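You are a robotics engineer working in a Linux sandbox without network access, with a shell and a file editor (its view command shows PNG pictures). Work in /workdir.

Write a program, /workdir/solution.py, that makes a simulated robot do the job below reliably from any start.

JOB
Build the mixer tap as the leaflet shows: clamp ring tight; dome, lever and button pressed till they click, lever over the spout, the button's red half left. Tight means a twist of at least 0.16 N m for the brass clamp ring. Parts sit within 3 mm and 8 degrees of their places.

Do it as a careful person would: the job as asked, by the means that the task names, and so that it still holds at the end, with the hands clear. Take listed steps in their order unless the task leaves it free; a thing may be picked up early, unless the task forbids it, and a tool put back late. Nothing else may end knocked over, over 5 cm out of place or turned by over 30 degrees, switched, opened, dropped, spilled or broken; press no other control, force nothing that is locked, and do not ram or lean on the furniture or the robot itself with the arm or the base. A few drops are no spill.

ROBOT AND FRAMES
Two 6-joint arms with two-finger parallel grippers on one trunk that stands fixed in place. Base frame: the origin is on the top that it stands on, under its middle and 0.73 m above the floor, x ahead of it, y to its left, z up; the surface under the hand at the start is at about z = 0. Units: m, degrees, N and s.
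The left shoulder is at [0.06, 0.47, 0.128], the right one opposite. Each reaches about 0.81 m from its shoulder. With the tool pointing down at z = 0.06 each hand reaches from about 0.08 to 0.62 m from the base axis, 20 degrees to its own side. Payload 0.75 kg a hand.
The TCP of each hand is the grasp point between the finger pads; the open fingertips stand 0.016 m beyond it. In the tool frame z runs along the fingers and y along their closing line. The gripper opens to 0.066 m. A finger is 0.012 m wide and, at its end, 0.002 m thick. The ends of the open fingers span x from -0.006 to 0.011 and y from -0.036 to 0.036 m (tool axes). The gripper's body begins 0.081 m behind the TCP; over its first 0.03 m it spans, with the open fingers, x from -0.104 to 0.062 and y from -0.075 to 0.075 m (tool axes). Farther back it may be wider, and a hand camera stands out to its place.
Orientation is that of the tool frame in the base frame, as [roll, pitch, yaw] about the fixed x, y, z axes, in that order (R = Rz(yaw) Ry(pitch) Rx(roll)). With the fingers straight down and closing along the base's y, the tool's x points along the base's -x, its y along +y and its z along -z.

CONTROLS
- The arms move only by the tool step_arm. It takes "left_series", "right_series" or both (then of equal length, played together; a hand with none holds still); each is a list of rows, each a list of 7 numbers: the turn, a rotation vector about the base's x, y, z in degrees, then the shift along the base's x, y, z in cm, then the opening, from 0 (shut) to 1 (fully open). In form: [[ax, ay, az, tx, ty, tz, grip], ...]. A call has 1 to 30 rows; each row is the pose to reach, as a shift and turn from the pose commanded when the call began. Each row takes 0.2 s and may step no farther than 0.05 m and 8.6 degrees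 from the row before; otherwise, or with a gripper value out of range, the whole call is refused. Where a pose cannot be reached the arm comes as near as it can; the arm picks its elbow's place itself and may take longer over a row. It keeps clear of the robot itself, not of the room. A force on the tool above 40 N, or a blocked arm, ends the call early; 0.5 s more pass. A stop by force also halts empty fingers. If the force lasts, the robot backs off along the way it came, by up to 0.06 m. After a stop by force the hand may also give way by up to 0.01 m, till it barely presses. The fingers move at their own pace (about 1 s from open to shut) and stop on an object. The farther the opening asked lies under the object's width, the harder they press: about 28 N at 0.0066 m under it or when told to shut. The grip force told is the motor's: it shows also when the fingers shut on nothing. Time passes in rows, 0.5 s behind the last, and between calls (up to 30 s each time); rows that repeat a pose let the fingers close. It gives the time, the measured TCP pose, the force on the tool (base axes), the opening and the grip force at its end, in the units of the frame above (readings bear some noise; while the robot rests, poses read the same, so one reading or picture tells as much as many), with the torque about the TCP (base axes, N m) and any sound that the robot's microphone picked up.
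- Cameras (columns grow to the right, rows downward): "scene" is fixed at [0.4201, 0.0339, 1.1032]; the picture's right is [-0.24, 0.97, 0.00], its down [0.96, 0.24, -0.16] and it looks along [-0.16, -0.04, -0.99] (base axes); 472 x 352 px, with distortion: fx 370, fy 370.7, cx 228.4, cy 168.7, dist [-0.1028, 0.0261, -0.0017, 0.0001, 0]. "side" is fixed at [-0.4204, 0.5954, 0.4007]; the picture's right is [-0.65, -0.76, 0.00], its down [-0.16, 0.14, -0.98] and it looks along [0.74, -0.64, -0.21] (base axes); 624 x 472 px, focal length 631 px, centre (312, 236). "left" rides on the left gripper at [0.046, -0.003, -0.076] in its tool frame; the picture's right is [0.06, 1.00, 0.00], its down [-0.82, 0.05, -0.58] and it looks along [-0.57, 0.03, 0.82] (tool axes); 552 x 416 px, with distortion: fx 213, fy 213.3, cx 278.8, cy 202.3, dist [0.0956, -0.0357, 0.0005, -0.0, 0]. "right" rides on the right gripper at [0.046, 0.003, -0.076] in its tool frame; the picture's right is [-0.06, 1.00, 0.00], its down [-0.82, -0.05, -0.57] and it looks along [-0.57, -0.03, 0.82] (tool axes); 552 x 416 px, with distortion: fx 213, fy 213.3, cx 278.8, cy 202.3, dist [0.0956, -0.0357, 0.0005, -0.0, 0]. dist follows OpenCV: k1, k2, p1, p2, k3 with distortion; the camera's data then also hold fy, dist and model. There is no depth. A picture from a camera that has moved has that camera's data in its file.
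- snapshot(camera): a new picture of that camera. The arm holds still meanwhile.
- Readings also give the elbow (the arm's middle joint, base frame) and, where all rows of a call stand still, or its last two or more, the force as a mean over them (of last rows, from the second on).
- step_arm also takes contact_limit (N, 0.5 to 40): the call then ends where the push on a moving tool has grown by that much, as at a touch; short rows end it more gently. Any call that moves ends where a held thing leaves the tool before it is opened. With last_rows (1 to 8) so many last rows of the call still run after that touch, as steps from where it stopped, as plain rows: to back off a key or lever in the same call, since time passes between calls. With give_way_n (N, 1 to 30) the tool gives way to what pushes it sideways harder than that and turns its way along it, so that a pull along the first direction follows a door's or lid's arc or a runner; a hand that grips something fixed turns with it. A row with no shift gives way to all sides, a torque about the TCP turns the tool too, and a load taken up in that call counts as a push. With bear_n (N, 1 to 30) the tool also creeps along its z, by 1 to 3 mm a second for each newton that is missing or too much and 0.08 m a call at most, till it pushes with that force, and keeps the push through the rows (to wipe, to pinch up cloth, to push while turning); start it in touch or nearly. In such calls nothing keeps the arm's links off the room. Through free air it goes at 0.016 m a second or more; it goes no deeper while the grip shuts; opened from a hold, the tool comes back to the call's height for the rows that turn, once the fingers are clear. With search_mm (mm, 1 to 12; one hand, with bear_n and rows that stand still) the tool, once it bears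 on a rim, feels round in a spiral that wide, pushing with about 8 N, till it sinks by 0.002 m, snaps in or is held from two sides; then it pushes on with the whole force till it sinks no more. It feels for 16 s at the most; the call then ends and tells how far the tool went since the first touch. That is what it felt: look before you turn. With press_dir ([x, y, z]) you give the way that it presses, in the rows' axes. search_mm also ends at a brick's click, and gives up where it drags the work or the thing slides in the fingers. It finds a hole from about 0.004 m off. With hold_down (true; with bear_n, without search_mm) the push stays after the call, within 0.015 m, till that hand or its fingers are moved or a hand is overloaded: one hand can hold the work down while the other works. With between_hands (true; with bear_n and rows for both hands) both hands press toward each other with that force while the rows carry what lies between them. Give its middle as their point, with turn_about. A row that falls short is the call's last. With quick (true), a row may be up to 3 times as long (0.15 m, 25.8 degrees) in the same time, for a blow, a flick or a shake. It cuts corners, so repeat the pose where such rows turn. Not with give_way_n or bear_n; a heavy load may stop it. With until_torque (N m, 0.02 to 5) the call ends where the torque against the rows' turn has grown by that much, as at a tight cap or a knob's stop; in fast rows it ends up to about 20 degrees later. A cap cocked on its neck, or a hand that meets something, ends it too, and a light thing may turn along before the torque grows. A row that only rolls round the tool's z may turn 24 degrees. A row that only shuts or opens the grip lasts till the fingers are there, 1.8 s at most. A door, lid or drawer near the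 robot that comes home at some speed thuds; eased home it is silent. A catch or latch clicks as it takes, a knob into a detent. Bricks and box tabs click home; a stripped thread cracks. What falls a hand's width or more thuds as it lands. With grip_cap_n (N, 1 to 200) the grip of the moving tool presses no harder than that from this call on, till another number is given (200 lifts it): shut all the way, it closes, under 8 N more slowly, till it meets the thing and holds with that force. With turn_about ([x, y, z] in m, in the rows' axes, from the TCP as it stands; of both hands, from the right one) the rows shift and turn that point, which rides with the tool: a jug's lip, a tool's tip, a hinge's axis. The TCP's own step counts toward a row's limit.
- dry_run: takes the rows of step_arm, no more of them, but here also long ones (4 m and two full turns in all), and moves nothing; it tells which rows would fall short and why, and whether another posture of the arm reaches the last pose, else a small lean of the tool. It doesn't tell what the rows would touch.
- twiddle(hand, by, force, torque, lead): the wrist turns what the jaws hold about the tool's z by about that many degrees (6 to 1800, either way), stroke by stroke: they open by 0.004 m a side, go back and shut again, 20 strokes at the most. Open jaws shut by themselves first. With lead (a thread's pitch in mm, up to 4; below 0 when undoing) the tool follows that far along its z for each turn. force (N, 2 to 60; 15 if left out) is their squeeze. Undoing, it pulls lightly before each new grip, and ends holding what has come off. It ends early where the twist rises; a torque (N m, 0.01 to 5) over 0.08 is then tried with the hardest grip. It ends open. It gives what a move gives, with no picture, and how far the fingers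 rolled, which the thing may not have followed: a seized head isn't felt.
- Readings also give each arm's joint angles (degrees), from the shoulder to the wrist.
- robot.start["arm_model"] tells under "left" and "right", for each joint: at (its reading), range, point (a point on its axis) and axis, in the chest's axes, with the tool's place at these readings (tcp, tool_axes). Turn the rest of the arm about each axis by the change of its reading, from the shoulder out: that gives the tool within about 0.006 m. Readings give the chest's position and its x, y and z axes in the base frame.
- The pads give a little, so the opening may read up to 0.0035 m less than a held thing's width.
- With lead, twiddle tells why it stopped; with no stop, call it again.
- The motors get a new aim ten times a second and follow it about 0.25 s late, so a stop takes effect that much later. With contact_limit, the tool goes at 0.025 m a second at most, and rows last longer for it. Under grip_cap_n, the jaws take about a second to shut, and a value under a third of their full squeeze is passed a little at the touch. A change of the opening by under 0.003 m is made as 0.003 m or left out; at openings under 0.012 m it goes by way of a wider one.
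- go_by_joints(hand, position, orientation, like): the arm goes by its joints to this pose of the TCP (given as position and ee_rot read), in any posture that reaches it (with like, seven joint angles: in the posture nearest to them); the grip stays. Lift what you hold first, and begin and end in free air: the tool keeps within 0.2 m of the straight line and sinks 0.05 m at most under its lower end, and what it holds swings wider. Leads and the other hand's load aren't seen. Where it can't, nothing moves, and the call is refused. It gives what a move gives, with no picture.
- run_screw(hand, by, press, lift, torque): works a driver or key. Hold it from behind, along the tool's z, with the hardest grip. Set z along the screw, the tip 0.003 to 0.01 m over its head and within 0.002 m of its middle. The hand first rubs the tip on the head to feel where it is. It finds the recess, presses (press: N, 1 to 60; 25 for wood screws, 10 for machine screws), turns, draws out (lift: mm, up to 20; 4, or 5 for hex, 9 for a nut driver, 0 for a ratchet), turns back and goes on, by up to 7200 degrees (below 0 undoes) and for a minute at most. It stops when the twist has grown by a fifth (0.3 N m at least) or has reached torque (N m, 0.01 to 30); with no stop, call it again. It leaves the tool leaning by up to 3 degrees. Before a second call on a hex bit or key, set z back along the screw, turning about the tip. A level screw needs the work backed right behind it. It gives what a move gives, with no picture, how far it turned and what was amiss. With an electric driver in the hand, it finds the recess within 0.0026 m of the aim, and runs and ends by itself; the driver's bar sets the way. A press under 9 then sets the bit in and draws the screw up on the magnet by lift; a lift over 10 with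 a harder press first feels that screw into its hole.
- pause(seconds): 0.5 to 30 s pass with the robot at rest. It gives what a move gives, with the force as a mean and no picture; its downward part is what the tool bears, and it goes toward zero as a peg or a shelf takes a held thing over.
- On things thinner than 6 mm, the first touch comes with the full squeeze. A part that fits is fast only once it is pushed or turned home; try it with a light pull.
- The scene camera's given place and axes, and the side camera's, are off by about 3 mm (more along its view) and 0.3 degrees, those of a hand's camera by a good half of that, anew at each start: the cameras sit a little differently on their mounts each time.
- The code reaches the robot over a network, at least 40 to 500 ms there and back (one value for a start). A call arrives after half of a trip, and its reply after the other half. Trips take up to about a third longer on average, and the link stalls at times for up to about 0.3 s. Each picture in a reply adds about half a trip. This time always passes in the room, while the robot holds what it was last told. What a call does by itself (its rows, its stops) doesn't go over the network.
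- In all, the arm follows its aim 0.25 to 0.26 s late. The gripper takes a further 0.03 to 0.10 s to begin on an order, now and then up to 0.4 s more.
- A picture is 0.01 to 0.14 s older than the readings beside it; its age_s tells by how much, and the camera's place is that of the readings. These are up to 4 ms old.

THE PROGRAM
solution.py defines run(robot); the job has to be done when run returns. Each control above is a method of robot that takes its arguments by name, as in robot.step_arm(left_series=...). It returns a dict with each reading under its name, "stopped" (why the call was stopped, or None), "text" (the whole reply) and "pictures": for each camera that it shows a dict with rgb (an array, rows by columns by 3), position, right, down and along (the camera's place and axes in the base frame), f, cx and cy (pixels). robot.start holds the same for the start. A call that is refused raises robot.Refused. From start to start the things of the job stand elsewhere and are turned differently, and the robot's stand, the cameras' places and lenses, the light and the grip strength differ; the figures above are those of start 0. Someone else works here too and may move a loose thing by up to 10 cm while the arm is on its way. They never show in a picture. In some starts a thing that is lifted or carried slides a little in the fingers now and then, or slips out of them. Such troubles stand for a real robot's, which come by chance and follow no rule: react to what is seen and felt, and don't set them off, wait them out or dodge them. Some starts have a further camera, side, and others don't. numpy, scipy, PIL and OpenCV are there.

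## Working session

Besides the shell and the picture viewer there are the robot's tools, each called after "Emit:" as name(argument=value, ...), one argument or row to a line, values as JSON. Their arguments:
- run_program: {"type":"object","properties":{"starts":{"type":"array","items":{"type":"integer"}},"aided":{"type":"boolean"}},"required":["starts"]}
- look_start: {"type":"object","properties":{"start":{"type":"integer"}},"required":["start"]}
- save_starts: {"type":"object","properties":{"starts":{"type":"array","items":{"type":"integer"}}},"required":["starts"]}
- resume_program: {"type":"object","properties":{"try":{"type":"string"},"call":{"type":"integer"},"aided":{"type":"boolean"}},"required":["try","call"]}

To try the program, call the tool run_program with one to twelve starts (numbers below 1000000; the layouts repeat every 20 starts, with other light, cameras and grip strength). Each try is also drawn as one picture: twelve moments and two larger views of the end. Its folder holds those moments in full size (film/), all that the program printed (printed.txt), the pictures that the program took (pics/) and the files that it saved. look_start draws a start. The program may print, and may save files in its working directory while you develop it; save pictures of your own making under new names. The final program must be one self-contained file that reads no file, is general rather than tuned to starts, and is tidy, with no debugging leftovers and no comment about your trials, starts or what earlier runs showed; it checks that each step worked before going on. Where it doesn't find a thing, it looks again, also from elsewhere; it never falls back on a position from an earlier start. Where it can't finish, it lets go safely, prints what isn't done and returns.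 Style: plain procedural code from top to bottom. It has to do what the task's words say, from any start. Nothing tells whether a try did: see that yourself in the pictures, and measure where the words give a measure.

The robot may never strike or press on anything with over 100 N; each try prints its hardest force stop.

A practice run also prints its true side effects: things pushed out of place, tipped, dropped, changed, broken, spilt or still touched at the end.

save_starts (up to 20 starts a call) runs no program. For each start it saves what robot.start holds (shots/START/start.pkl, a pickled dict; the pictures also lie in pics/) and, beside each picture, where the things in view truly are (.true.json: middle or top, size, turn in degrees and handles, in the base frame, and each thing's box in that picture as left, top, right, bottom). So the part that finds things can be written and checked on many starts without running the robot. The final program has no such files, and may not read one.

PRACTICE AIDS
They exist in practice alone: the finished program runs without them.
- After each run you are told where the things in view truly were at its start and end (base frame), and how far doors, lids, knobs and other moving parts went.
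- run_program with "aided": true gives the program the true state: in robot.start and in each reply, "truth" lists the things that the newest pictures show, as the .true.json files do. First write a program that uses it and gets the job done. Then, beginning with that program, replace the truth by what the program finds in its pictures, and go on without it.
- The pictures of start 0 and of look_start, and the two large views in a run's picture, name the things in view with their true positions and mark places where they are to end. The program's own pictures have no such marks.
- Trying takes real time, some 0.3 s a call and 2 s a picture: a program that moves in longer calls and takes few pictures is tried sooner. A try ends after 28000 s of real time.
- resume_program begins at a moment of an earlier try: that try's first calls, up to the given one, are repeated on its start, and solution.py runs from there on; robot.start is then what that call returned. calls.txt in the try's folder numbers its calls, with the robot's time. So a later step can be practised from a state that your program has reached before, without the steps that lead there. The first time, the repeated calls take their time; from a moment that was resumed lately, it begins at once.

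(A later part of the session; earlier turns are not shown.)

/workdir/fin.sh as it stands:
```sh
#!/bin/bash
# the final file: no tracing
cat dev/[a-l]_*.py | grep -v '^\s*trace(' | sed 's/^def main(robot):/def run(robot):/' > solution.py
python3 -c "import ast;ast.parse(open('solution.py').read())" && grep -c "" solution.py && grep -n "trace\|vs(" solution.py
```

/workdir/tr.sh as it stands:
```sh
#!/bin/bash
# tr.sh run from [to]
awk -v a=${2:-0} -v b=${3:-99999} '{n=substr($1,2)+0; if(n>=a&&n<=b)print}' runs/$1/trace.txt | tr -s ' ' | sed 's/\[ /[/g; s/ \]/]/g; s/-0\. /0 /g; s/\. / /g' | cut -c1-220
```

```bash
cd /workdir && ./tr.sh 060_start361 | grep "STEP\|SETBACK\|inspect\|turns\|>>" | cut -c1-120; ./fin.sh; awk 'length>120' solution.py; python3 lint.py | tail -1; cp solution.py old/final_061.py; cp -r dev old/dev_061
```

```text
[33] inspect waste rod 0: 1.56 ERR [-0.8 -1.4 -0.] yaw 0 | true [80 -200 4.] tilt 0
[35] inspect lever 0: 1.61 ERR [-2.7 -1.6 -0.1] yaw 2 | true [225.9 -229.6 0.] tilt 0
[57] inspect lever 0: 1.55 146: 1.35 180: 1.28 90: 0.92 ERR [-1.5 -0.9 0.] yaw -1 | true [-42 -350 0.] tilt 0
[59] inspect lever 0: 2.83 146: 2.41 180: 2.36 ERR [-1.6 0.1 -0.] yaw -1 | true [-42 -350 0.] tilt 0
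[113] >> step_arm heard: snap
[119] inspect button 0: 1.69 45: 1.13 ERR [-0.6 -0.3 0.] yaw -0 | true [88 -144 0.] tilt 0
[271] >> step_arm heard: snap
[290] turns [0 1.4] ERR [0.5 -0.1 -0.] yaw 0 | true [0 0 159.] tilt 0 ERR [0.2 0 0.7] yaw 1 | true [0 0 135.] tilt 0
[293] inspect waste rod 0: 1.53 ERR [-1 -0.8 -0.] yaw 0 | true [80 -200 4.] tilt 0
2000
keys never read set()
```

Emit:
run_program(
  starts=[372,373,374,375,376,377,378,379,380,381],
)

```text
start 372: the program ran to its end; ended at 729 s after 507 calls; force stops 0; side effects: none; picture: runs/061_start372/film.png
truly, at the start (base frame, m): rubber foot seal middle [0.14, 0.31, 0.004], turned -37.0 degrees; tap cartridge middle [0.103, 0.171, 0.031], turned 163.0 degrees; red limiter ring middle [0.339, -0.05, 0.005], turned -127.0 degrees; pop-up waste rod middle [0.315, -0.2, 0.049], turned -90.0 degrees; brass clamp ring middle [0.215, 0.228, 0.01], turned 176.0 degrees; chrome dome middle [0.048, -0.184, 0.018], turned 79.0 degrees; tap lever middle [0.221, -0.41, 0.015], turned 19.0 degrees; hot and cold button middle [0.316, -0.23, 0.007], turned 8.0 degrees; mixer tap leaflet middle [0.519, 0.045, 0.133], turned -89.0 degrees
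truly, at the end (base frame, m): rubber foot seal middle [0.235, 0.001, 0.086], turned -125.0 degrees; tap cartridge middle [0.237, 0.0, 0.121], turned -91.0 degrees; red limiter ring middle [0.235, 0.001, 0.138], turned -124.0 degrees; pop-up waste rod middle [0.285, 0.0, 0.063], turned -133.0 degrees; brass clamp ring middle [0.235, 0.0, 0.116], turned 57.0 degrees; chrome dome middle [0.235, 0.0, 0.118], turned -56.0 degrees; tap lever middle [0.204, 0.0, 0.15], turned -90.0 degrees; hot and cold button middle [0.235, 0.0, 0.166], turned -93.0 degrees
The tap is built.

start 373: the program ran to its end; ended at 789 s after 590 calls; force stops 0; side effects: none; picture: runs/061_start373/film.png
truly, at the start (base frame, m): rubber foot seal middle [0.374, 0.374, 0.004], turned 131.0 degrees; tap cartridge middle [0.519, 0.362, 0.031], turned 46.0 degrees; red limiter ring middle [0.171, 0.11, 0.005], turned -132.0 degrees; pop-up waste rod middle [0.465, -0.15, 0.049], turned -90.0 degrees; brass clamp ring middle [0.351, 0.229, 0.01], turned 93.0 degrees; chrome dome middle [0.227, -0.046, 0.018], turned 13.0 degrees; tap lever middle [0.467, -0.294, 0.015], turned -77.0 degrees; hot and cold button middle [0.508, 0.012, 0.007], turned -163.0 degrees; mixer tap leaflet middle [0.691, -0.066, 0.133], turned -88.0 degrees
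truly, at the end (base frame, m): rubber foot seal middle [0.385, 0.05, 0.086], turned -3.0 degrees; tap cartridge middle [0.386, 0.05, 0.121], turned -90.0 degrees; red limiter ring middle [0.384, 0.05, 0.138], turned 122.0 degrees; pop-up waste rod middle [0.435, 0.05, 0.063], turned 52.0 degrees; brass clamp ring middle [0.385, 0.05, 0.116], turned -31.0 degrees; chrome dome middle [0.385, 0.05, 0.118], turned -35.0 degrees; tap lever middle [0.354, 0.05, 0.15], turned -90.0 degrees; hot and cold button middle [0.385, 0.05, 0.166], turned -89.0 degrees
The tap is built.

start 374: the program ran to its end; ended at 731 s after 525 calls; force stops 0; side effects: none; picture: runs/061_start374/film.png
truly, at the start (base frame, m): rubber foot seal middle [0.498, -0.075, 0.004], turned 147.0 degrees; tap cartridge middle [0.242, 0.243, 0.031], turned 107.0 degrees; red limiter ring middle [0.172, -0.024, 0.005], turned -90.0 degrees; pop-up waste rod middle [0.465, -0.25, 0.049], turned -90.0 degrees; brass clamp ring middle [0.395, 0.358, 0.01], turned -75.0 degrees; chrome dome middle [0.22, -0.257, 0.018], turned 171.0 degrees; tap lever middle [0.396, -0.327, 0.015], turned 101.0 degrees; hot and cold button middle [0.318, -0.192, 0.007], turned 139.0 degrees; mixer tap leaflet middle [0.664, -0.014, 0.133], turned -93.0 degrees
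truly, at the end (base frame, m): rubber foot seal middle [0.385, -0.05, 0.086], turned -175.0 degrees; tap cartridge middle [0.386, -0.05, 0.121], turned -90.0 degrees; red limiter ring middle [0.385, -0.05, 0.138], turned 3.0 degrees; pop-up waste rod middle [0.435, -0.05, 0.063], turned -110.0 degrees; brass clamp ring middle [0.385, -0.05, 0.116], turned 140.0 degrees; chrome dome middle [0.385, -0.05, 0.118], turned 20.0 degrees; tap lever middle [0.354, -0.05, 0.15], turned -91.0 degrees; hot and cold button middle [0.385, -0.05, 0.166], turned -88.0 degrees
The tap is built.

start 375: the program ran to its end; ended at 841 s after 561 calls; force stops 0; side effects: none; picture: runs/061_start375/film.png
truly, at the start (base frame, m): rubber foot seal middle [0.128, 0.239, 0.004], turned 116.0 degrees; tap cartridge middle [0.048, 0.079, 0.031], turned -130.0 degrees; red limiter ring middle [0.137, 0.146, 0.005], turned 43.0 degrees; pop-up waste rod middle [0.365, -0.1, 0.049], turned -90.0 degrees; brass clamp ring middle [0.33, 0.295, 0.01], turned -44.0 degrees; chrome dome middle [0.187, -0.116, 0.018], turned -126.0 degrees; tap lever middle [0.295, -0.28, 0.015], turned -11.0 degrees; hot and cold button middle [0.332, -0.048, 0.007], turned 146.0 degrees; mixer tap leaflet middle [0.588, 0.137, 0.133], turned -91.0 degrees
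truly, at the end (base frame, m): rubber foot seal middle [0.285, 0.1, 0.086], turned 99.0 degrees; tap cartridge middle [0.286, 0.1, 0.121], turned -93.0 degrees; red limiter ring middle [0.285, 0.101, 0.138], turned 131.0 degrees; pop-up waste rod middle [0.335, 0.1, 0.063], turned 174.0 degrees; brass clamp ring middle [0.285, 0.1, 0.116], turned -20.0 degrees; chrome dome middle [0.285, 0.1, 0.118], turned -96.0 degrees; tap lever middle [0.253, 0.1, 0.15], turned -90.0 degrees; hot and cold button middle [0.284, 0.1, 0.166], turned -94.0 degrees; mixer tap leaflet middle [0.588, 0.137, 0.133], turned -91.0 degrees
dome: it has moved
The tap is built.

start 376: the program ran to its end; ended at 832 s after 572 calls; force stops 0; side effects: none; picture: runs/061_start376/film.png
truly, at the start (base frame, m): rubber foot seal middle [0.307, 0.216, 0.004], turned -44.0 degrees; tap cartridge middle [0.192, 0.236, 0.031], turned -116.0 degrees; red limiter ring middle [0.201, 0.361, 0.005], turned 41.0 degrees; pop-up waste rod middle [0.415, -0.2, 0.049], turned -90.0 degrees; brass clamp ring middle [0.378, 0.146, 0.01], turned -117.0 degrees; chrome dome middle [0.226, -0.21, 0.018], turned 90.0 degrees; tap lever middle [0.422, -0.34, 0.015], turned 81.0 degrees; hot and cold button middle [0.162, -0.07, 0.007], turned -133.0 degrees; mixer tap leaflet middle [0.588, 0.119, 0.133], turned -79.0 degrees
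truly, at the end (base frame, m): rubber foot seal middle [0.335, 0.0, 0.086], turned 169.0 degrees; tap cartridge middle [0.336, 0.0, 0.121], turned -91.0 degrees; red limiter ring middle [0.335, 0.0, 0.138], turned 177.0 degrees; pop-up waste rod middle [0.385, 0.0, 0.063], turned 68.0 degrees; brass clamp ring middle [0.335, 0.0, 0.116], turned 111.0 degrees; chrome dome middle [0.335, 0.0, 0.118], turned -105.0 degrees; tap lever middle [0.304, 0.001, 0.15], turned -91.0 degrees; hot and cold button middle [0.335, 0.0, 0.166], turned -88.0 degrees
The tap is built.

start 377: the program ran to its end; ended at 992 s after 584 calls; force stops 0; side effects: none; picture: runs/061_start377/film.png
truly, at the start (base frame, m): rubber foot seal middle [0.314, 0.337, 0.004], turned 150.0 degrees; tap cartridge middle [0.434, 0.266, 0.031], turned 114.0 degrees; red limiter ring middle [0.175, 0.103, 0.005], turned 27.0 degrees; pop-up waste rod middle [0.415, -0.2, 0.049], turned -90.0 degrees; brass clamp ring middle [0.475, 0.047, 0.01], turned 155.0 degrees; chrome dome middle [0.219, -0.243, 0.018], turned -15.0 degrees; tap lever middle [0.433, -0.32, 0.015], turned 135.0 degrees; hot and cold button middle [0.45, -0.142, 0.007], turned 60.0 degrees; mixer tap leaflet middle [0.642, 0.005, 0.133], turned -89.0 degrees
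truly, at the end (base frame, m): rubber foot seal middle [0.335, 0.0, 0.086], turned -91.0 degrees; tap cartridge middle [0.336, 0.0, 0.121], turned -93.0 degrees; red limiter ring middle [0.335, -0.001, 0.138], turned -124.0 degrees; pop-up waste rod middle [0.385, 0.001, 0.063], turned -86.0 degrees; brass clamp ring middle [0.335, 0.0, 0.116], turned 140.0 degrees; chrome dome middle [0.335, 0.0, 0.118], turned -178.0 degrees; tap lever middle [0.303, 0.0, 0.15], turned -91.0 degrees; hot and cold button middle [0.334, 0.0, 0.166], turned -90.0 degrees
The tap is built.

start 378: the program ran to its end; ended at 859 s after 531 calls; force stops 0; side effects: none; picture: runs/061_start378/film.png
truly, at the start (base frame, m): rubber foot seal middle [0.141, 0.238, 0.004], turned 142.0 degrees; tap cartridge middle [0.032, 0.248, 0.031], turned -85.0 degrees; red limiter ring middle [0.34, 0.213, 0.005], turned -137.0 degrees; pop-up waste rod middle [0.365, -0.15, 0.049], turned -90.0 degrees; brass clamp ring middle [0.233, 0.241, 0.01], turned 145.0 degrees; chrome dome middle [0.189, -0.089, 0.018], turned -100.0 degrees; tap lever middle [0.255, -0.227, 0.015], turned 106.0 degrees; hot and cold button middle [0.383, -0.09, 0.007], turned 73.0 degrees; mixer tap leaflet middle [0.556, 0.114, 0.133], turned -105.0 degrees
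truly, at the end (base frame, m): rubber foot seal middle [0.285, 0.051, 0.086], turned 151.0 degrees; tap cartridge middle [0.286, 0.05, 0.121], turned -91.0 degrees; red limiter ring middle [0.284, 0.05, 0.138], turned 178.0 degrees; pop-up waste rod middle [0.335, 0.05, 0.063], turned 36.0 degrees; brass clamp ring middle [0.285, 0.05, 0.116], turned 85.0 degrees; chrome dome middle [0.285, 0.05, 0.118], turned -58.0 degrees; tap lever middle [0.253, 0.05, 0.15], turned -91.0 degrees; hot and cold button middle [0.284, 0.05, 0.166], turned -91.0 degrees; mixer tap leaflet middle [0.556, 0.114, 0.133], turned -105.0 degrees
The tap is built.

start 379: the program ran to its end; ended at 755 s after 527 calls; force stops 0; side effects: none; picture: runs/061_start379/film.png
truly, at the start (base frame, m): rubber foot seal middle [0.404, 0.018, 0.004], turned 44.0 degrees; tap cartridge middle [0.169, 0.328, 0.031], turned -3.0 degrees; red limiter ring middle [0.426, 0.152, 0.005], turned -123.0 degrees; pop-up waste rod middle [0.365, -0.15, 0.049], turned -90.0 degrees; brass clamp ring middle [0.038, 0.284, 0.01], turned -166.0 degrees; chrome dome middle [0.118, -0.087, 0.018], turned 81.0 degrees; tap lever middle [0.356, -0.264, 0.015], turned -137.0 degrees; hot and cold button middle [0.238, -0.177, 0.007], turned -162.0 degrees; mixer tap leaflet middle [0.591, 0.084, 0.133], turned -91.0 degrees
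truly, at the end (base frame, m): rubber foot seal middle [0.285, 0.05, 0.086], turned 16.0 degrees; tap cartridge middle [0.286, 0.05, 0.121], turned -95.0 degrees; red limiter ring middle [0.285, 0.05, 0.138], turned -168.0 degrees; pop-up waste rod middle [0.335, 0.05, 0.063], turned 37.0 degrees; brass clamp ring middle [0.285, 0.05, 0.116], turned -155.0 degrees; chrome dome middle [0.285, 0.05, 0.118], turned 97.0 degrees; tap lever middle [0.254, 0.051, 0.15], turned -90.0 degrees; hot and cold button middle [0.285, 0.051, 0.166], turned -90.0 degrees
The tap is built.

start 380: the program ran to its end; ended at 788 s after 557 calls; force stops 1, the hardest at 40 N; side effects: none; picture: runs/061_start380/film.png
truly, at the start (base frame, m): rubber foot seal middle [0.458, -0.017, 0.004], turned 137.0 degrees; tap cartridge middle [0.458, 0.24, 0.031], turned -145.0 degrees; red limiter ring middle [0.373, 0.169, 0.005], turned -56.0 degrees; pop-up waste rod middle [0.415, -0.2, 0.049], turned -90.0 degrees; brass clamp ring middle [0.214, 0.379, 0.01], turned -87.0 degrees; chrome dome middle [0.246, -0.185, 0.018], turned -20.0 degrees; tap lever middle [0.348, -0.364, 0.015], turned -176.0 degrees; hot and cold button middle [0.415, -0.29, 0.007], turned 70.0 degrees; mixer tap leaflet middle [0.612, 0.019, 0.133], turned -87.0 degrees
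truly, at the end (base frame, m): rubber foot seal middle [0.335, 0.0, 0.086], turned 136.0 degrees; tap cartridge middle [0.336, 0.0, 0.121], turned -95.0 degrees; red limiter ring middle [0.334, 0.0, 0.138], turned 18.0 degrees; pop-up waste rod middle [0.385, 0.0, 0.063], turned -85.0 degrees; brass clamp ring middle [0.335, 0.0, 0.116], turned 83.0 degrees; chrome dome middle [0.335, -0.001, 0.118], turned 175.0 degrees; tap lever middle [0.303, 0.0, 0.15], turned -89.0 degrees; hot and cold button middle [0.334, 0.0, 0.166], turned -94.0 degrees
cartridge: stopped in row 7 (left hand): the force on the tool passed its limit at 40 N (the readings are from after the stop); the commanded pose is now the measured one
The tap is built.

start 381: the program ran to its end; ended at 881 s after 632 calls; force stops 0; side effects: none; picture: runs/061_start381/film.png
truly, at the start (base frame, m): rubber foot seal middle [0.534, 0.051, 0.004], turned 113.0 degrees; tap cartridge middle [0.348, 0.382, 0.031], turned 97.0 degrees; red limiter ring middle [0.075, 0.178, 0.005], turned 116.0 degrees; pop-up waste rod middle [0.465, -0.15, 0.049], turned -90.0 degrees; brass clamp ring middle [0.298, 0.276, 0.01], turned -21.0 degrees; chrome dome middle [0.318, -0.115, 0.018], turned 9.0 degrees; tap lever middle [0.466, -0.287, 0.015], turned 71.0 degrees; hot and cold button middle [0.473, -0.094, 0.007], turned -167.0 degrees; mixer tap leaflet middle [0.68, 0.062, 0.133], turned -92.0 degrees
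truly, at the end (base frame, m): rubber foot seal middle [0.385, 0.051, 0.086], turned 128.0 degrees; tap cartridge middle [0.386, 0.051, 0.121], turned -91.0 degrees; red limiter ring middle [0.385, 0.051, 0.138], turned -64.0 degrees; pop-up waste rod middle [0.435, 0.05, 0.063], turned 50.0 degrees; brass clamp ring middle [0.385, 0.05, 0.116], turned 134.0 degrees; chrome dome middle [0.385, 0.05, 0.118], turned 54.0 degrees; tap lever middle [0.354, 0.051, 0.15], turned -91.0 degrees; hot and cold button middle [0.385, 0.051, 0.166], turned -91.0 degrees
The tap is built.
```

Emit:
run_program(
  starts=[382,383,384,385,386,387,388,389,390,391],
)

```text
start 382: the program ran to its end; ended at 722 s after 505 calls; force stops 0; side effects: none; picture: runs/062_start382/film.png
truly, at the start (base frame, m): rubber foot seal middle [0.091, 0.124, 0.004], turned 138.0 degrees; tap cartridge middle [0.286, 0.096, 0.031], turned -111.0 degrees; red limiter ring middle [0.223, 0.219, 0.005], turned 48.0 degrees; pop-up waste rod middle [0.265, -0.2, 0.049], turned -90.0 degrees; brass clamp ring middle [0.273, 0.329, 0.01], turned -174.0 degrees; chrome dome middle [0.084, -0.167, 0.018], turned 89.0 degrees; tap lever middle [0.228, -0.351, 0.015], turned -117.0 degrees; hot and cold button middle [0.252, -0.274, 0.007], turned 72.0 degrees; mixer tap leaflet middle [0.463, 0.075, 0.133], turned -99.0 degrees
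truly, at the end (base frame, m): tap cartridge middle [0.186, 0.0, 0.121], turned -92.0 degrees; red limiter ring middle [0.185, -0.001, 0.138], turned 19.0 degrees; pop-up waste rod middle [0.235, 0.0, 0.063], turned -131.0 degrees; brass clamp ring middle [0.185, 0.0, 0.116], turned 66.0 degrees; chrome dome middle [0.185, 0.0, 0.118], turned -1.0 degrees; tap lever middle [0.153, -0.001, 0.15], turned -89.0 degrees; hot and cold button middle [0.184, 0.0, 0.166], turned -89.0 degrees; mixer tap leaflet middle [0.463, 0.075, 0.133], turned -99.0 degrees
foot seal: it has moved
The tap is built.

start 383: the program ran to its end; ended at 831 s after 563 calls; force stops 0; side effects: none; picture: runs/062_start383/film.png
truly, at the start (base frame, m): rubber foot seal middle [0.048, 0.216, 0.004], turned -167.0 degrees; tap cartridge middle [0.269, 0.312, 0.031], turned 130.0 degrees; red limiter ring middle [0.154, 0.335, 0.005], turned -111.0 degrees; pop-up waste rod middle [0.265, -0.15, 0.049], turned -90.0 degrees; brass clamp ring middle [0.249, 0.219, 0.01], turned -85.0 degrees; chrome dome middle [0.036, -0.102, 0.018], turned 96.0 degrees; tap lever middle [0.266, -0.228, 0.015], turned 109.0 degrees; hot and cold button middle [0.309, -0.075, 0.007], turned 85.0 degrees; mixer tap leaflet middle [0.451, 0.125, 0.133], turned -88.0 degrees
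truly, at the end (base frame, m): rubber foot seal middle [0.185, 0.05, 0.086], turned -152.0 degrees; tap cartridge middle [0.187, 0.051, 0.121], turned -89.0 degrees; red limiter ring middle [0.186, 0.051, 0.138], turned -145.0 degrees; pop-up waste rod middle [0.235, 0.05, 0.063], turned 142.0 degrees; brass clamp ring middle [0.185, 0.05, 0.116], turned -157.0 degrees; chrome dome middle [0.185, 0.05, 0.118], turned 7.0 degrees; tap lever middle [0.154, 0.05, 0.15], turned -89.0 degrees; hot and cold button middle [0.185, 0.051, 0.166], turned -90.0 degrees; mixer tap leaflet middle [0.451, 0.125, 0.133], turned -88.0 degrees
limiter ring: stopped in row 4 (left hand): the held thing left the tool; the commanded pose is now the measured one
The tap is built.

start 384: the program ran to its end; ended at 931 s after 576 calls; force stops 0; side effects: none; picture: runs/062_start384/film.png
truly, at the start (base frame, m): rubber foot seal middle [0.321, 0.203, 0.004], turned 9.0 degrees; tap cartridge middle [0.292, 0.371, 0.031], turned -89.0 degrees; red limiter ring middle [0.425, 0.051, 0.005], turned 95.0 degrees; pop-up waste rod middle [0.365, -0.15, 0.049], turned -90.0 degrees; brass clamp ring middle [0.134, 0.268, 0.01], turned -27.0 degrees; chrome dome middle [0.215, -0.198, 0.018], turned -148.0 degrees; tap lever middle [0.289, -0.376, 0.015], turned -89.0 degrees; hot and cold button middle [0.424, -0.189, 0.007], turned -166.0 degrees; mixer tap leaflet middle [0.562, 0.055, 0.133], turned -87.0 degrees
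truly, at the end (base frame, m): rubber foot seal middle [0.285, 0.05, 0.086], turned 121.0 degrees; red limiter ring middle [0.284, 0.051, 0.138], turned 3.0 degrees; pop-up waste rod middle [0.335, 0.05, 0.063], turned 38.0 degrees; brass clamp ring middle [0.285, 0.05, 0.116], turned 42.0 degrees; chrome dome middle [0.285, 0.05, 0.118], turned 62.0 degrees; tap lever middle [0.254, 0.051, 0.15], turned -90.0 degrees; hot and cold button middle [0.285, 0.051, 0.166], turned -89.0 degrees
foot seal: it has moved
The tap is built.

start 385: the program ran to its end; ended at 913 s after 594 calls; force stops 0; side effects: none; picture: runs/062_start385/film.png
truly, at the start (base frame, m): rubber foot seal middle [0.445, 0.378, 0.004], turned 38.0 degrees; tap cartridge middle [0.414, 0.165, 0.031], turned -46.0 degrees; red limiter ring middle [0.206, 0.268, 0.005], turned 67.0 degrees; pop-up waste rod middle [0.415, -0.2, 0.049], turned -90.0 degrees; brass clamp ring middle [0.131, 0.124, 0.01], turned 131.0 degrees; chrome dome middle [0.178, -0.218, 0.018], turned -99.0 degrees; tap lever middle [0.454, -0.401, 0.015], turned -35.0 degrees; hot and cold button middle [0.288, -0.145, 0.007], turned -40.0 degrees; mixer tap leaflet middle [0.593, 0.094, 0.133], turned -85.0 degrees
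truly, at the end (base frame, m): rubber foot seal middle [0.335, 0.0, 0.086], turned 91.0 degrees; tap cartridge middle [0.336, 0.0, 0.121], turned -94.0 degrees; red limiter ring middle [0.334, 0.0, 0.138], turned -147.0 degrees; pop-up waste rod middle [0.385, 0.0, 0.063], turned -88.0 degrees; brass clamp ring middle [0.335, 0.0, 0.116], turned -48.0 degrees; chrome dome middle [0.335, 0.0, 0.118], turned 95.0 degrees; tap lever middle [0.303, 0.0, 0.15], turned -90.0 degrees; hot and cold button middle [0.334, 0.0, 0.166], turned -93.0 degrees
The tap is built.

start 386: the program ran to its end; ended at 831 s after 516 calls; force stops 0; side effects: none; picture: runs/062_start386/film.png
truly, at the start (base frame, m): rubber foot seal middle [0.238, 0.424, 0.004], turned 43.0 degrees; tap cartridge middle [0.253, 0.278, 0.031], turned 7.0 degrees; red limiter ring middle [0.23, 0.216, 0.005], turned 20.0 degrees; pop-up waste rod middle [0.265, -0.15, 0.049], turned -90.0 degrees; brass clamp ring middle [0.316, 0.006, 0.01], turned -116.0 degrees; chrome dome middle [-0.082, -0.077, 0.018], turned 41.0 degrees; tap lever middle [0.204, -0.343, 0.015], turned 42.0 degrees; hot and cold button middle [0.072, -0.226, 0.007], turned -122.0 degrees; mixer tap leaflet middle [0.481, 0.087, 0.133], turned -90.0 degrees
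truly, at the end (base frame, m): rubber foot seal middle [0.185, 0.05, 0.086], turned -16.0 degrees; tap cartridge middle [0.186, 0.05, 0.121], turned -91.0 degrees; red limiter ring middle [0.185, 0.051, 0.138], turned -10.0 degrees; pop-up waste rod middle [0.235, 0.05, 0.063], turned 173.0 degrees; brass clamp ring middle [0.185, 0.05, 0.116], turned -129.0 degrees; chrome dome middle [0.185, 0.05, 0.118], turned 70.0 degrees; tap lever middle [0.153, 0.051, 0.15], turned -92.0 degrees; hot and cold button middle [0.184, 0.05, 0.166], turned -89.0 degrees; mixer tap leaflet middle [0.481, 0.087, 0.133], turned -90.0 degrees
The tap is built.

start 387: the program ran to its end; ended at 997 s after 603 calls; force stops 0; side effects: none; picture: runs/062_start387/film.png
truly, at the start (base frame, m): rubber foot seal middle [0.443, 0.031, 0.004], turned 41.0 degrees; tap cartridge middle [0.252, 0.215, 0.031], turned 28.0 degrees; red limiter ring middle [0.332, 0.338, 0.005], turned 52.0 degrees; pop-up waste rod middle [0.415, -0.2, 0.049], turned -90.0 degrees; brass clamp ring middle [0.45, 0.175, 0.01], turned -26.0 degrees; chrome dome middle [0.218, -0.15, 0.018], turned 63.0 degrees; tap lever middle [0.209, -0.415, 0.015], turned -151.0 degrees; hot and cold button middle [0.479, -0.132, 0.007], turned -134.0 degrees; mixer tap leaflet middle [0.647, -0.081, 0.133], turned -91.0 degrees
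truly, at the end (base frame, m): rubber foot seal middle [0.335, 0.0, 0.086], turned -2.0 degrees; tap cartridge middle [0.336, 0.0, 0.121], turned -92.0 degrees; red limiter ring middle [0.334, 0.0, 0.138], turned -179.0 degrees; pop-up waste rod middle [0.385, 0.0, 0.063], turned -75.0 degrees; brass clamp ring middle [0.335, 0.0, 0.116], turned -130.0 degrees; chrome dome middle [0.335, 0.0, 0.118], turned -115.0 degrees; tap lever middle [0.303, -0.001, 0.15], turned -90.0 degrees; hot and cold button middle [0.334, 0.0, 0.166], turned -88.0 degrees
dome: stopped in row 4 (right hand): the held thing left the tool; the commanded pose is now the measured one
button: stopped in row 7 (right hand): the held thing left the tool; the commanded pose is now the measured one
The tap is built.

start 388: the program ran to its end; ended at 754 s after 546 calls; force stops 0; side effects: none; picture: runs/062_start388/film.png
truly, at the start (base frame, m): rubber foot seal middle [0.295, 0.281, 0.004], turned 111.0 degrees; tap cartridge middle [0.453, 0.263, 0.031], turned -80.0 degrees; red limiter ring middle [0.045, 0.224, 0.005], turned -145.0 degrees; pop-up waste rod middle [0.415, -0.1, 0.049], turned -90.0 degrees; brass clamp ring middle [0.383, 0.277, 0.01], turned 3.0 degrees; chrome dome middle [0.128, -0.033, 0.018], turned 70.0 degrees; tap lever middle [0.265, -0.251, 0.015], turned -33.0 degrees; hot and cold button middle [0.307, -0.112, 0.007], turned 126.0 degrees
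truly, at the end (base frame, m): rubber foot seal middle [0.335, 0.1, 0.086], turned 81.0 degrees; tap cartridge middle [0.337, 0.1, 0.121], turned -90.0 degrees; red limiter ring middle [0.335, 0.099, 0.138], turned -145.0 degrees; pop-up waste rod middle [0.385, 0.1, 0.063], turned 173.0 degrees; brass clamp ring middle [0.335, 0.1, 0.116], turned -43.0 degrees; chrome dome middle [0.335, 0.1, 0.118], turned 85.0 degrees; tap lever middle [0.304, 0.1, 0.15], turned -90.0 degrees; hot and cold button middle [0.335, 0.1, 0.166], turned -90.0 degrees
The tap is built.

start 389: the program ran to its end; ended at 779 s after 560 calls; force stops 0; side effects: none; picture: runs/062_start389/film.png
truly, at the start (base frame, m): rubber foot seal middle [0.38, 0.048, 0.004], turned 6.0 degrees; tap cartridge middle [0.296, 0.155, 0.031], turned -58.0 degrees; red limiter ring middle [0.092, 0.015, 0.005], turned -124.0 degrees; pop-up waste rod middle [0.315, -0.2, 0.049], turned -90.0 degrees; brass clamp ring middle [0.217, 0.18, 0.01], turned -146.0 degrees; chrome dome middle [0.071, -0.24, 0.018], turned -163.0 degrees; tap lever middle [0.415, -0.225, 0.015], turned 54.0 degrees; hot and cold button middle [0.361, -0.041, 0.007], turned 104.0 degrees; mixer tap leaflet middle [0.539, 0.075, 0.133], turned -86.0 degrees
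truly, at the end (base frame, m): rubber foot seal middle [0.235, 0.0, 0.086], turned -39.0 degrees; tap cartridge middle [0.236, 0.001, 0.121], turned -90.0 degrees; red limiter ring middle [0.235, 0.0, 0.138], turned 146.0 degrees; pop-up waste rod middle [0.285, 0.001, 0.063], turned -135.0 degrees; brass clamp ring middle [0.235, 0.0, 0.116], turned -72.0 degrees; chrome dome middle [0.235, 0.0, 0.118], turned 63.0 degrees; tap lever middle [0.203, 0.001, 0.15], turned -90.0 degrees; hot and cold button middle [0.234, 0.001, 0.166], turned -91.0 degrees; mixer tap leaflet middle [0.539, 0.075, 0.133], turned -86.0 degrees
limiter ring: the fingers did not get round it
The tap is built.

start 390: the program ran to its end; ended at 999 s after 562 calls; force stops 0; side effects: none; picture: runs/062_start390/film.png
truly, at the start (base frame, m): rubber foot seal middle [0.148, 0.315, 0.004], turned -132.0 degrees; tap cartridge middle [0.126, 0.175, 0.031], turned -129.0 degrees; red limiter ring middle [0.32, 0.217, 0.005], turned -135.0 degrees; pop-up waste rod middle [0.265, -0.25, 0.049], turned -90.0 degrees; brass clamp ring middle [0.311, 0.094, 0.01], turned 142.0 degrees; chrome dome middle [-0.119, -0.193, 0.018], turned 33.0 degrees; tap lever middle [0.219, -0.413, 0.015], turned -22.0 degrees; hot and cold button middle [0.052, -0.213, 0.007], turned -96.0 degrees; mixer tap leaflet middle [0.481, -0.02, 0.133], turned -94.0 degrees
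truly, at the end (base frame, m): rubber foot seal middle [0.186, -0.049, 0.086], turned -28.0 degrees; tap cartridge middle [0.186, -0.05, 0.121], turned -92.0 degrees; red limiter ring middle [0.185, -0.05, 0.138], turned 2.0 degrees; pop-up waste rod middle [0.235, -0.05, 0.063], turned -123.0 degrees; brass clamp ring middle [0.185, -0.05, 0.116], turned 29.0 degrees; chrome dome middle [0.185, -0.05, 0.118], turned 3.0 degrees; tap lever middle [0.153, -0.051, 0.15], turned -89.0 degrees; hot and cold button middle [0.184, -0.05, 0.166], turned -90.0 degrees
The tap is built.

start 391: the program ran to its end; ended at 780 s after 514 calls; force stops 0; side effects: none; picture: runs/062_start391/film.png
truly, at the start (base frame, m): rubber foot seal middle [0.301, 0.142, 0.004], turned -101.0 degrees; tap cartridge middle [0.223, 0.31, 0.031], turned -111.0 degrees; red limiter ring middle [0.171, 0.204, 0.005], turned 175.0 degrees; pop-up waste rod middle [0.265, -0.15, 0.049], turned -90.0 degrees; brass clamp ring middle [0.146, 0.348, 0.01], turned -113.0 degrees; chrome dome middle [-0.069, -0.101, 0.018], turned -88.0 degrees; tap lever middle [0.185, -0.248, 0.015], turned 127.0 degrees; hot and cold button middle [0.239, -0.06, 0.007], turned -156.0 degrees
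truly, at the end (base frame, m): rubber foot seal middle [0.185, 0.05, 0.086], turned 4.0 degrees; tap cartridge middle [0.186, 0.05, 0.121], turned -89.0 degrees; red limiter ring middle [0.185, 0.05, 0.138], turned 148.0 degrees; pop-up waste rod middle [0.235, 0.05, 0.063], turned 174.0 degrees; brass clamp ring middle [0.185, 0.05, 0.116], turned 158.0 degrees; chrome dome middle [0.185, 0.05, 0.118], turned -44.0 degrees; tap lever middle [0.154, 0.05, 0.15], turned -89.0 degrees; hot and cold button middle [0.185, 0.05, 0.166], turned -90.0 degrees; mixer tap leaflet middle [0.434, 0.054, 0.133], turned -90.0 degrees
The tap is built.
```

```bash
cd /workdir && cmp solution.py old/final_061.py && echo same && python -c "import ast;ast.parse(open('solution.py').read());print('ok')" && grep -nE "truth|open\(|pickle|imwrite|\.save\(" solution.py; wc -l solution.py; ls; sed -n 1,60p t43.py; ls -d */ | head -50
```

```text
same
ok
2000 solution.py
B.pkl
H.pkl
S.pkl
ba0.py
ba1.py
dev
dims.py
ed.py
fin.sh
fing.py
fit0.py
fr.py
fr2.py
fr3.py
geo.py
lg.py
lint.py
m1.py
mk.sh
mont.py
old
ov.py
pics
pm.py
pp.py
res.py
rod.sh
runs
shots
solution.py
start0
sv.py
t1.py
t10.py
t11.py
t11b.py
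t12.py
t13.py
t14.py
t15.py
t16.py
t17.py
t18.py
t19.py
t2.py
t20.py
t21.py
t22.py
t23.py
t24.py
t25.py
t26.py
t27.py
t28.py
t29.py
t3.py
t30.py
t31.py
t32.py
t33.py
t34.py
t35.py
t36.py
t37.py
t38.py
t39.py
t4.py
t40.py
t41.py
t42.py
t43.py
t44.py
t45.py
t46.py
t47.py
t5.py
t6.py
t7.py
t8.py
t9.py
tr.sh
tt.py
ut.py
v
x0.py
x1.py
x2.py
x3.py
x4.py
x5.py
x6.py
x7.py
x8.py
x9.py
import glob, json, sys, numpy as np, cv2, re
tiles=[]
for run,(x,y) in {'048_start300':(.335,0),'051_start326':(.185,.05),'051_start330':(.185,-.05)}.items():
    js=[f for f in sorted(glob.glob('runs/%s/pics/*.json'%run)) if ('left' in f or 'right' in f) and '/000_' not in f and 'true' not in f]
    state=0; last=None
    for f in js:
        j=json.load(open(f)); R=np.array([j['right'],j['down'],j['along']]).T
        tcp=j['position']+R@[0,-0.006,0.0885]; far=np.hypot(tcp[0]-x,tcp[1]-y)>0.09
        if state==0 and tcp[2]<0.05: state=1
        if state==1 and not far and tcp[2]<.15 and tcp[2]>.09: state=2
        if state==2:
            if far: break
            last=f
    j=json.load(open(last)); im=cv2.imread(last[:-4]+'png')
    u=np.linspace(.04,-.04,300)
    P=np.stack([x+u[:,None]+0*u, y+u[None]+0*u[:,None], np.full((300,300),.1)],-1)-j['position']
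    X,Y,Z=(P@np.array(j[k]) for k in ('right','down','along'))
    a,b=X/Z,Y/Z; r=a*a+b*b; d=j['dist']; g=1+r*(d[0]+r*d[1])
    t=cv2.remap(im,(a*g*j['f']+j['cx']).astype('f4'),(b*g*j['f']+j['cy']).astype('f4'),cv2.INTER_CUBIC)
    cv2.putText(t,run[-3:]+' '+last.split('/')[-1][:-5],(4,18),0,.6,(0,255,255),2); tiles.append(t)
cv2.imwrite('v/seal3.png',np.hstack(tiles))
dev/
old/
pics/
runs/
shots/
start0/
v/
```

```bash
cd /workdir && ls -d runs/*start382 runs/*start384; for r in runs/*start382 runs/*start384; do echo == $r; ls $r; cat $r/printed.txt | head -30; ls $r/pics/*.png | wc -l; done; cat t41.py; head -c 2500 runs/*start382/calls.txt
```

```text
runs/062_start382
runs/062_start384
== runs/062_start382
calls.txt
film
film.png
pics
printed.txt
solution.py
foot seal: it has moved
The tap is built.
112
== runs/062_start384
calls.txt
film
film.png
pics
printed.txt
solution.py
foot seal: it has moved
The tap is built.
116
import glob, json, sys, numpy as np, cv2, re
taps={308:(.335,.1),309:(.235,0),310:(.185,-.05),311:(.185,.05),312:(.235,0),313:(.385,.05),314:(.385,-.05),315:(.285,.1),316:(.335,0),317:(.335,0),318:(.285,.05),319:(.285,.05)}
tiles=[]
for s,(x,y) in taps.items():
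    fs=sorted(glob.glob('runs/049_start%d/pics/*.png'%s)+glob.glob('runs/049_start%d/pics/*.jpg'%s))
    fs=[f for f in fs if 'left' in f or 'right' in f]
    f=fs[-1]; j=json.load(open(re.sub(r'\.(png|jpg)$','.json',f))); im=cv2.imread(f)
    # top-down rectification at the button's height; up = ahead (+x), left = robot's left (+y)
    u=np.linspace(.06,-.06,300); v=np.linspace(.04,-.08,300)
    P=np.stack([x+v[:,None]+0*u, y+u[None]+0*v[:,None], np.full((300,300),.172)],-1)-j['position']
    X,Y,Z=(P@np.array(j[k]) for k in ('right','down','along'))
    a,b=X/Z,Y/Z; r=a*a+b*b; d=j.get('dist',[0]*5); g=1+r*(d[0]+r*d[1])
    t=cv2.remap(im,(a*g*j['f']+j['cx']).astype('f4'),(b*g*j['f']+j['cy']).astype('f4'),cv2.INTER_CUBIC)
    cv2.putText(t,str(s),(4,18),0,.6,(0,255,255),2); tiles.append(t)
cv2.imwrite('v/final12.png',np.vstack([np.hstack(tiles[i:i+4]) for i in (0,4,8)]))
1 2.8 s step_arm
2 8.4 s step_arm
3 8.6 s snapshot
4 9.4 s snapshot
5 14.9 s step_arm
6 15.1 s snapshot
7 17.0 s step_arm
8 17.1 s snapshot
9 20.2 s step_arm
10 20.3 s snapshot
11 22.3 s step_arm
12 22.4 s snapshot
13 25.5 s step_arm
14 25.7 s snapshot
15 28.2 s step_arm
16 28.3 s snapshot
17 28.5 s snapshot
18 35.0 s step_arm
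19 40.8 s step_arm
20 40.9 s snapshot
21 43.0 s step_arm
22 43.1 s snapshot
23 46.5 s step_arm
24 46.6 s snapshot
25 48.7 s step_arm
26 48.8 s snapshot
27 52.0 s step_arm
28 52.1 s snapshot
29 54.6 s step_arm
30 54.7 s snapshot
31 79.6 s step_arm
32 83.2 s step_arm
33 83.4 s snapshot
34 87.8 s step_arm
35 87.9 s snapshot
36 91.6 s step_arm
37 91.7 s snapshot
38 95.7 s step_arm
39 100.8 s step_arm
40 100.9 s snapshot
41 104.5 s step_arm
42 104.6 s snapshot
43 105.9 s step_arm
44 106.1 s snapshot
45 107.4 s step_arm
46 109.2 s step_arm
47 111.9 s step_arm
48 112.0 s snapshot
49 119.2 s step_arm
50 119.3 s snapshot
51 124.1 s step_arm
52 124.3 s snapshot
53 128.0 s step_arm
54 128.1 s snapshot
55 129.5 s step_arm
56 129.6 s snapshot
57 130.6 s step_arm
58 131.4 s step_arm
59 131.5 s snapshot
60 134.1 s step_arm
61 135.5 s step_arm
62 135.6 s snapshot
63 137.4 s step_arm
64 140.3 s step_arm
65 140.4 s snapshot
66 141.6 s step_arm
67 142.4 s step_arm
68 142.6 s snapshot
69 143.6 s step_arm
70 144.4 s step_arm
71 145.6 s step_arm
72 146.4 s step_arm
73 147.3 s step_arm
74 147.4 s snapshot
75 148.7 s step_arm
76 150.0 s step_arm
77 151.2 s step_arm
78 152.1 s step_arm
79 152.2 s snapshot
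80 154.7 s step_arm
81 154.8 s snapshot
82 158.6 s step_arm
83 158.7 s snapshot
84 162.0 s step_arm
85 162.1 s snapshot
86 167.5 s step_arm
87 167.6 s snapshot
88 170.7 s step_arm
89 170.8 s snapshot
90 172.2 s step_arm
91 173.1 s step_arm
92 173.2 s snapshot
93 174.1 s step_arm
94 175.2 s step_arm
95 176.0 s step_arm
96 177.0 s step_arm
97 177.9 s step_arm
98 178.7 s step_arm
99 178.8 s snapshot
100 180.4 s step_arm
101 181.8 s step_arm
102 181.9 s snapshot
103 183.8 s step_arm
104 185.8 s step_arm
105 185.9 s snapshot
106 187.3 s step_arm
107 188.2 s step_arm
108 188.3 s snapshot
109 189.3 s step_arm
110 190.1 s step_arm
111 190.9 s step_arm
112 191.7 s step_arm
113 192.6 s step_arm
114 193.4 s step_arm
115 194.3 s step_arm
116 195.1 s step_arm
117 196.3 s step_arm
118 197.3 s step_arm
119 199.0 s step_arm
120 200.1 s step_arm
121 201.3 s step_arm
122 202.3 s step_arm
123 203.2 s step_arm
124 204.2 s step_arm
125 205.2 s step_arm
126 206.3 s step_arm
127 
```

```bash
cd /workdir && cat > t48.py <<'E'
import glob, numpy as np, cv2
for s in (382,384):
    fs=[f for f in sorted(glob.glob('runs/062_start%d/pics/*.png'%s)) if ('left' in f or 'right' in f) and '/000_' not in f][10:46]
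    tiles=[]
    for f in fs:
        t=cv2.imread(f)[60:310,150:410].copy()
        cv2.putText(t,f.split('/')[-1][:-4],(4,18),0,.6,(0,255,255),2); tiles.append(t)
    cv2.imwrite('v/inner_%d.png'%s,np.vstack([np.hstack(tiles[i:i+6]) for i in range(0,36,6)]))
E
python t48.py
```

```text
(no output)
```

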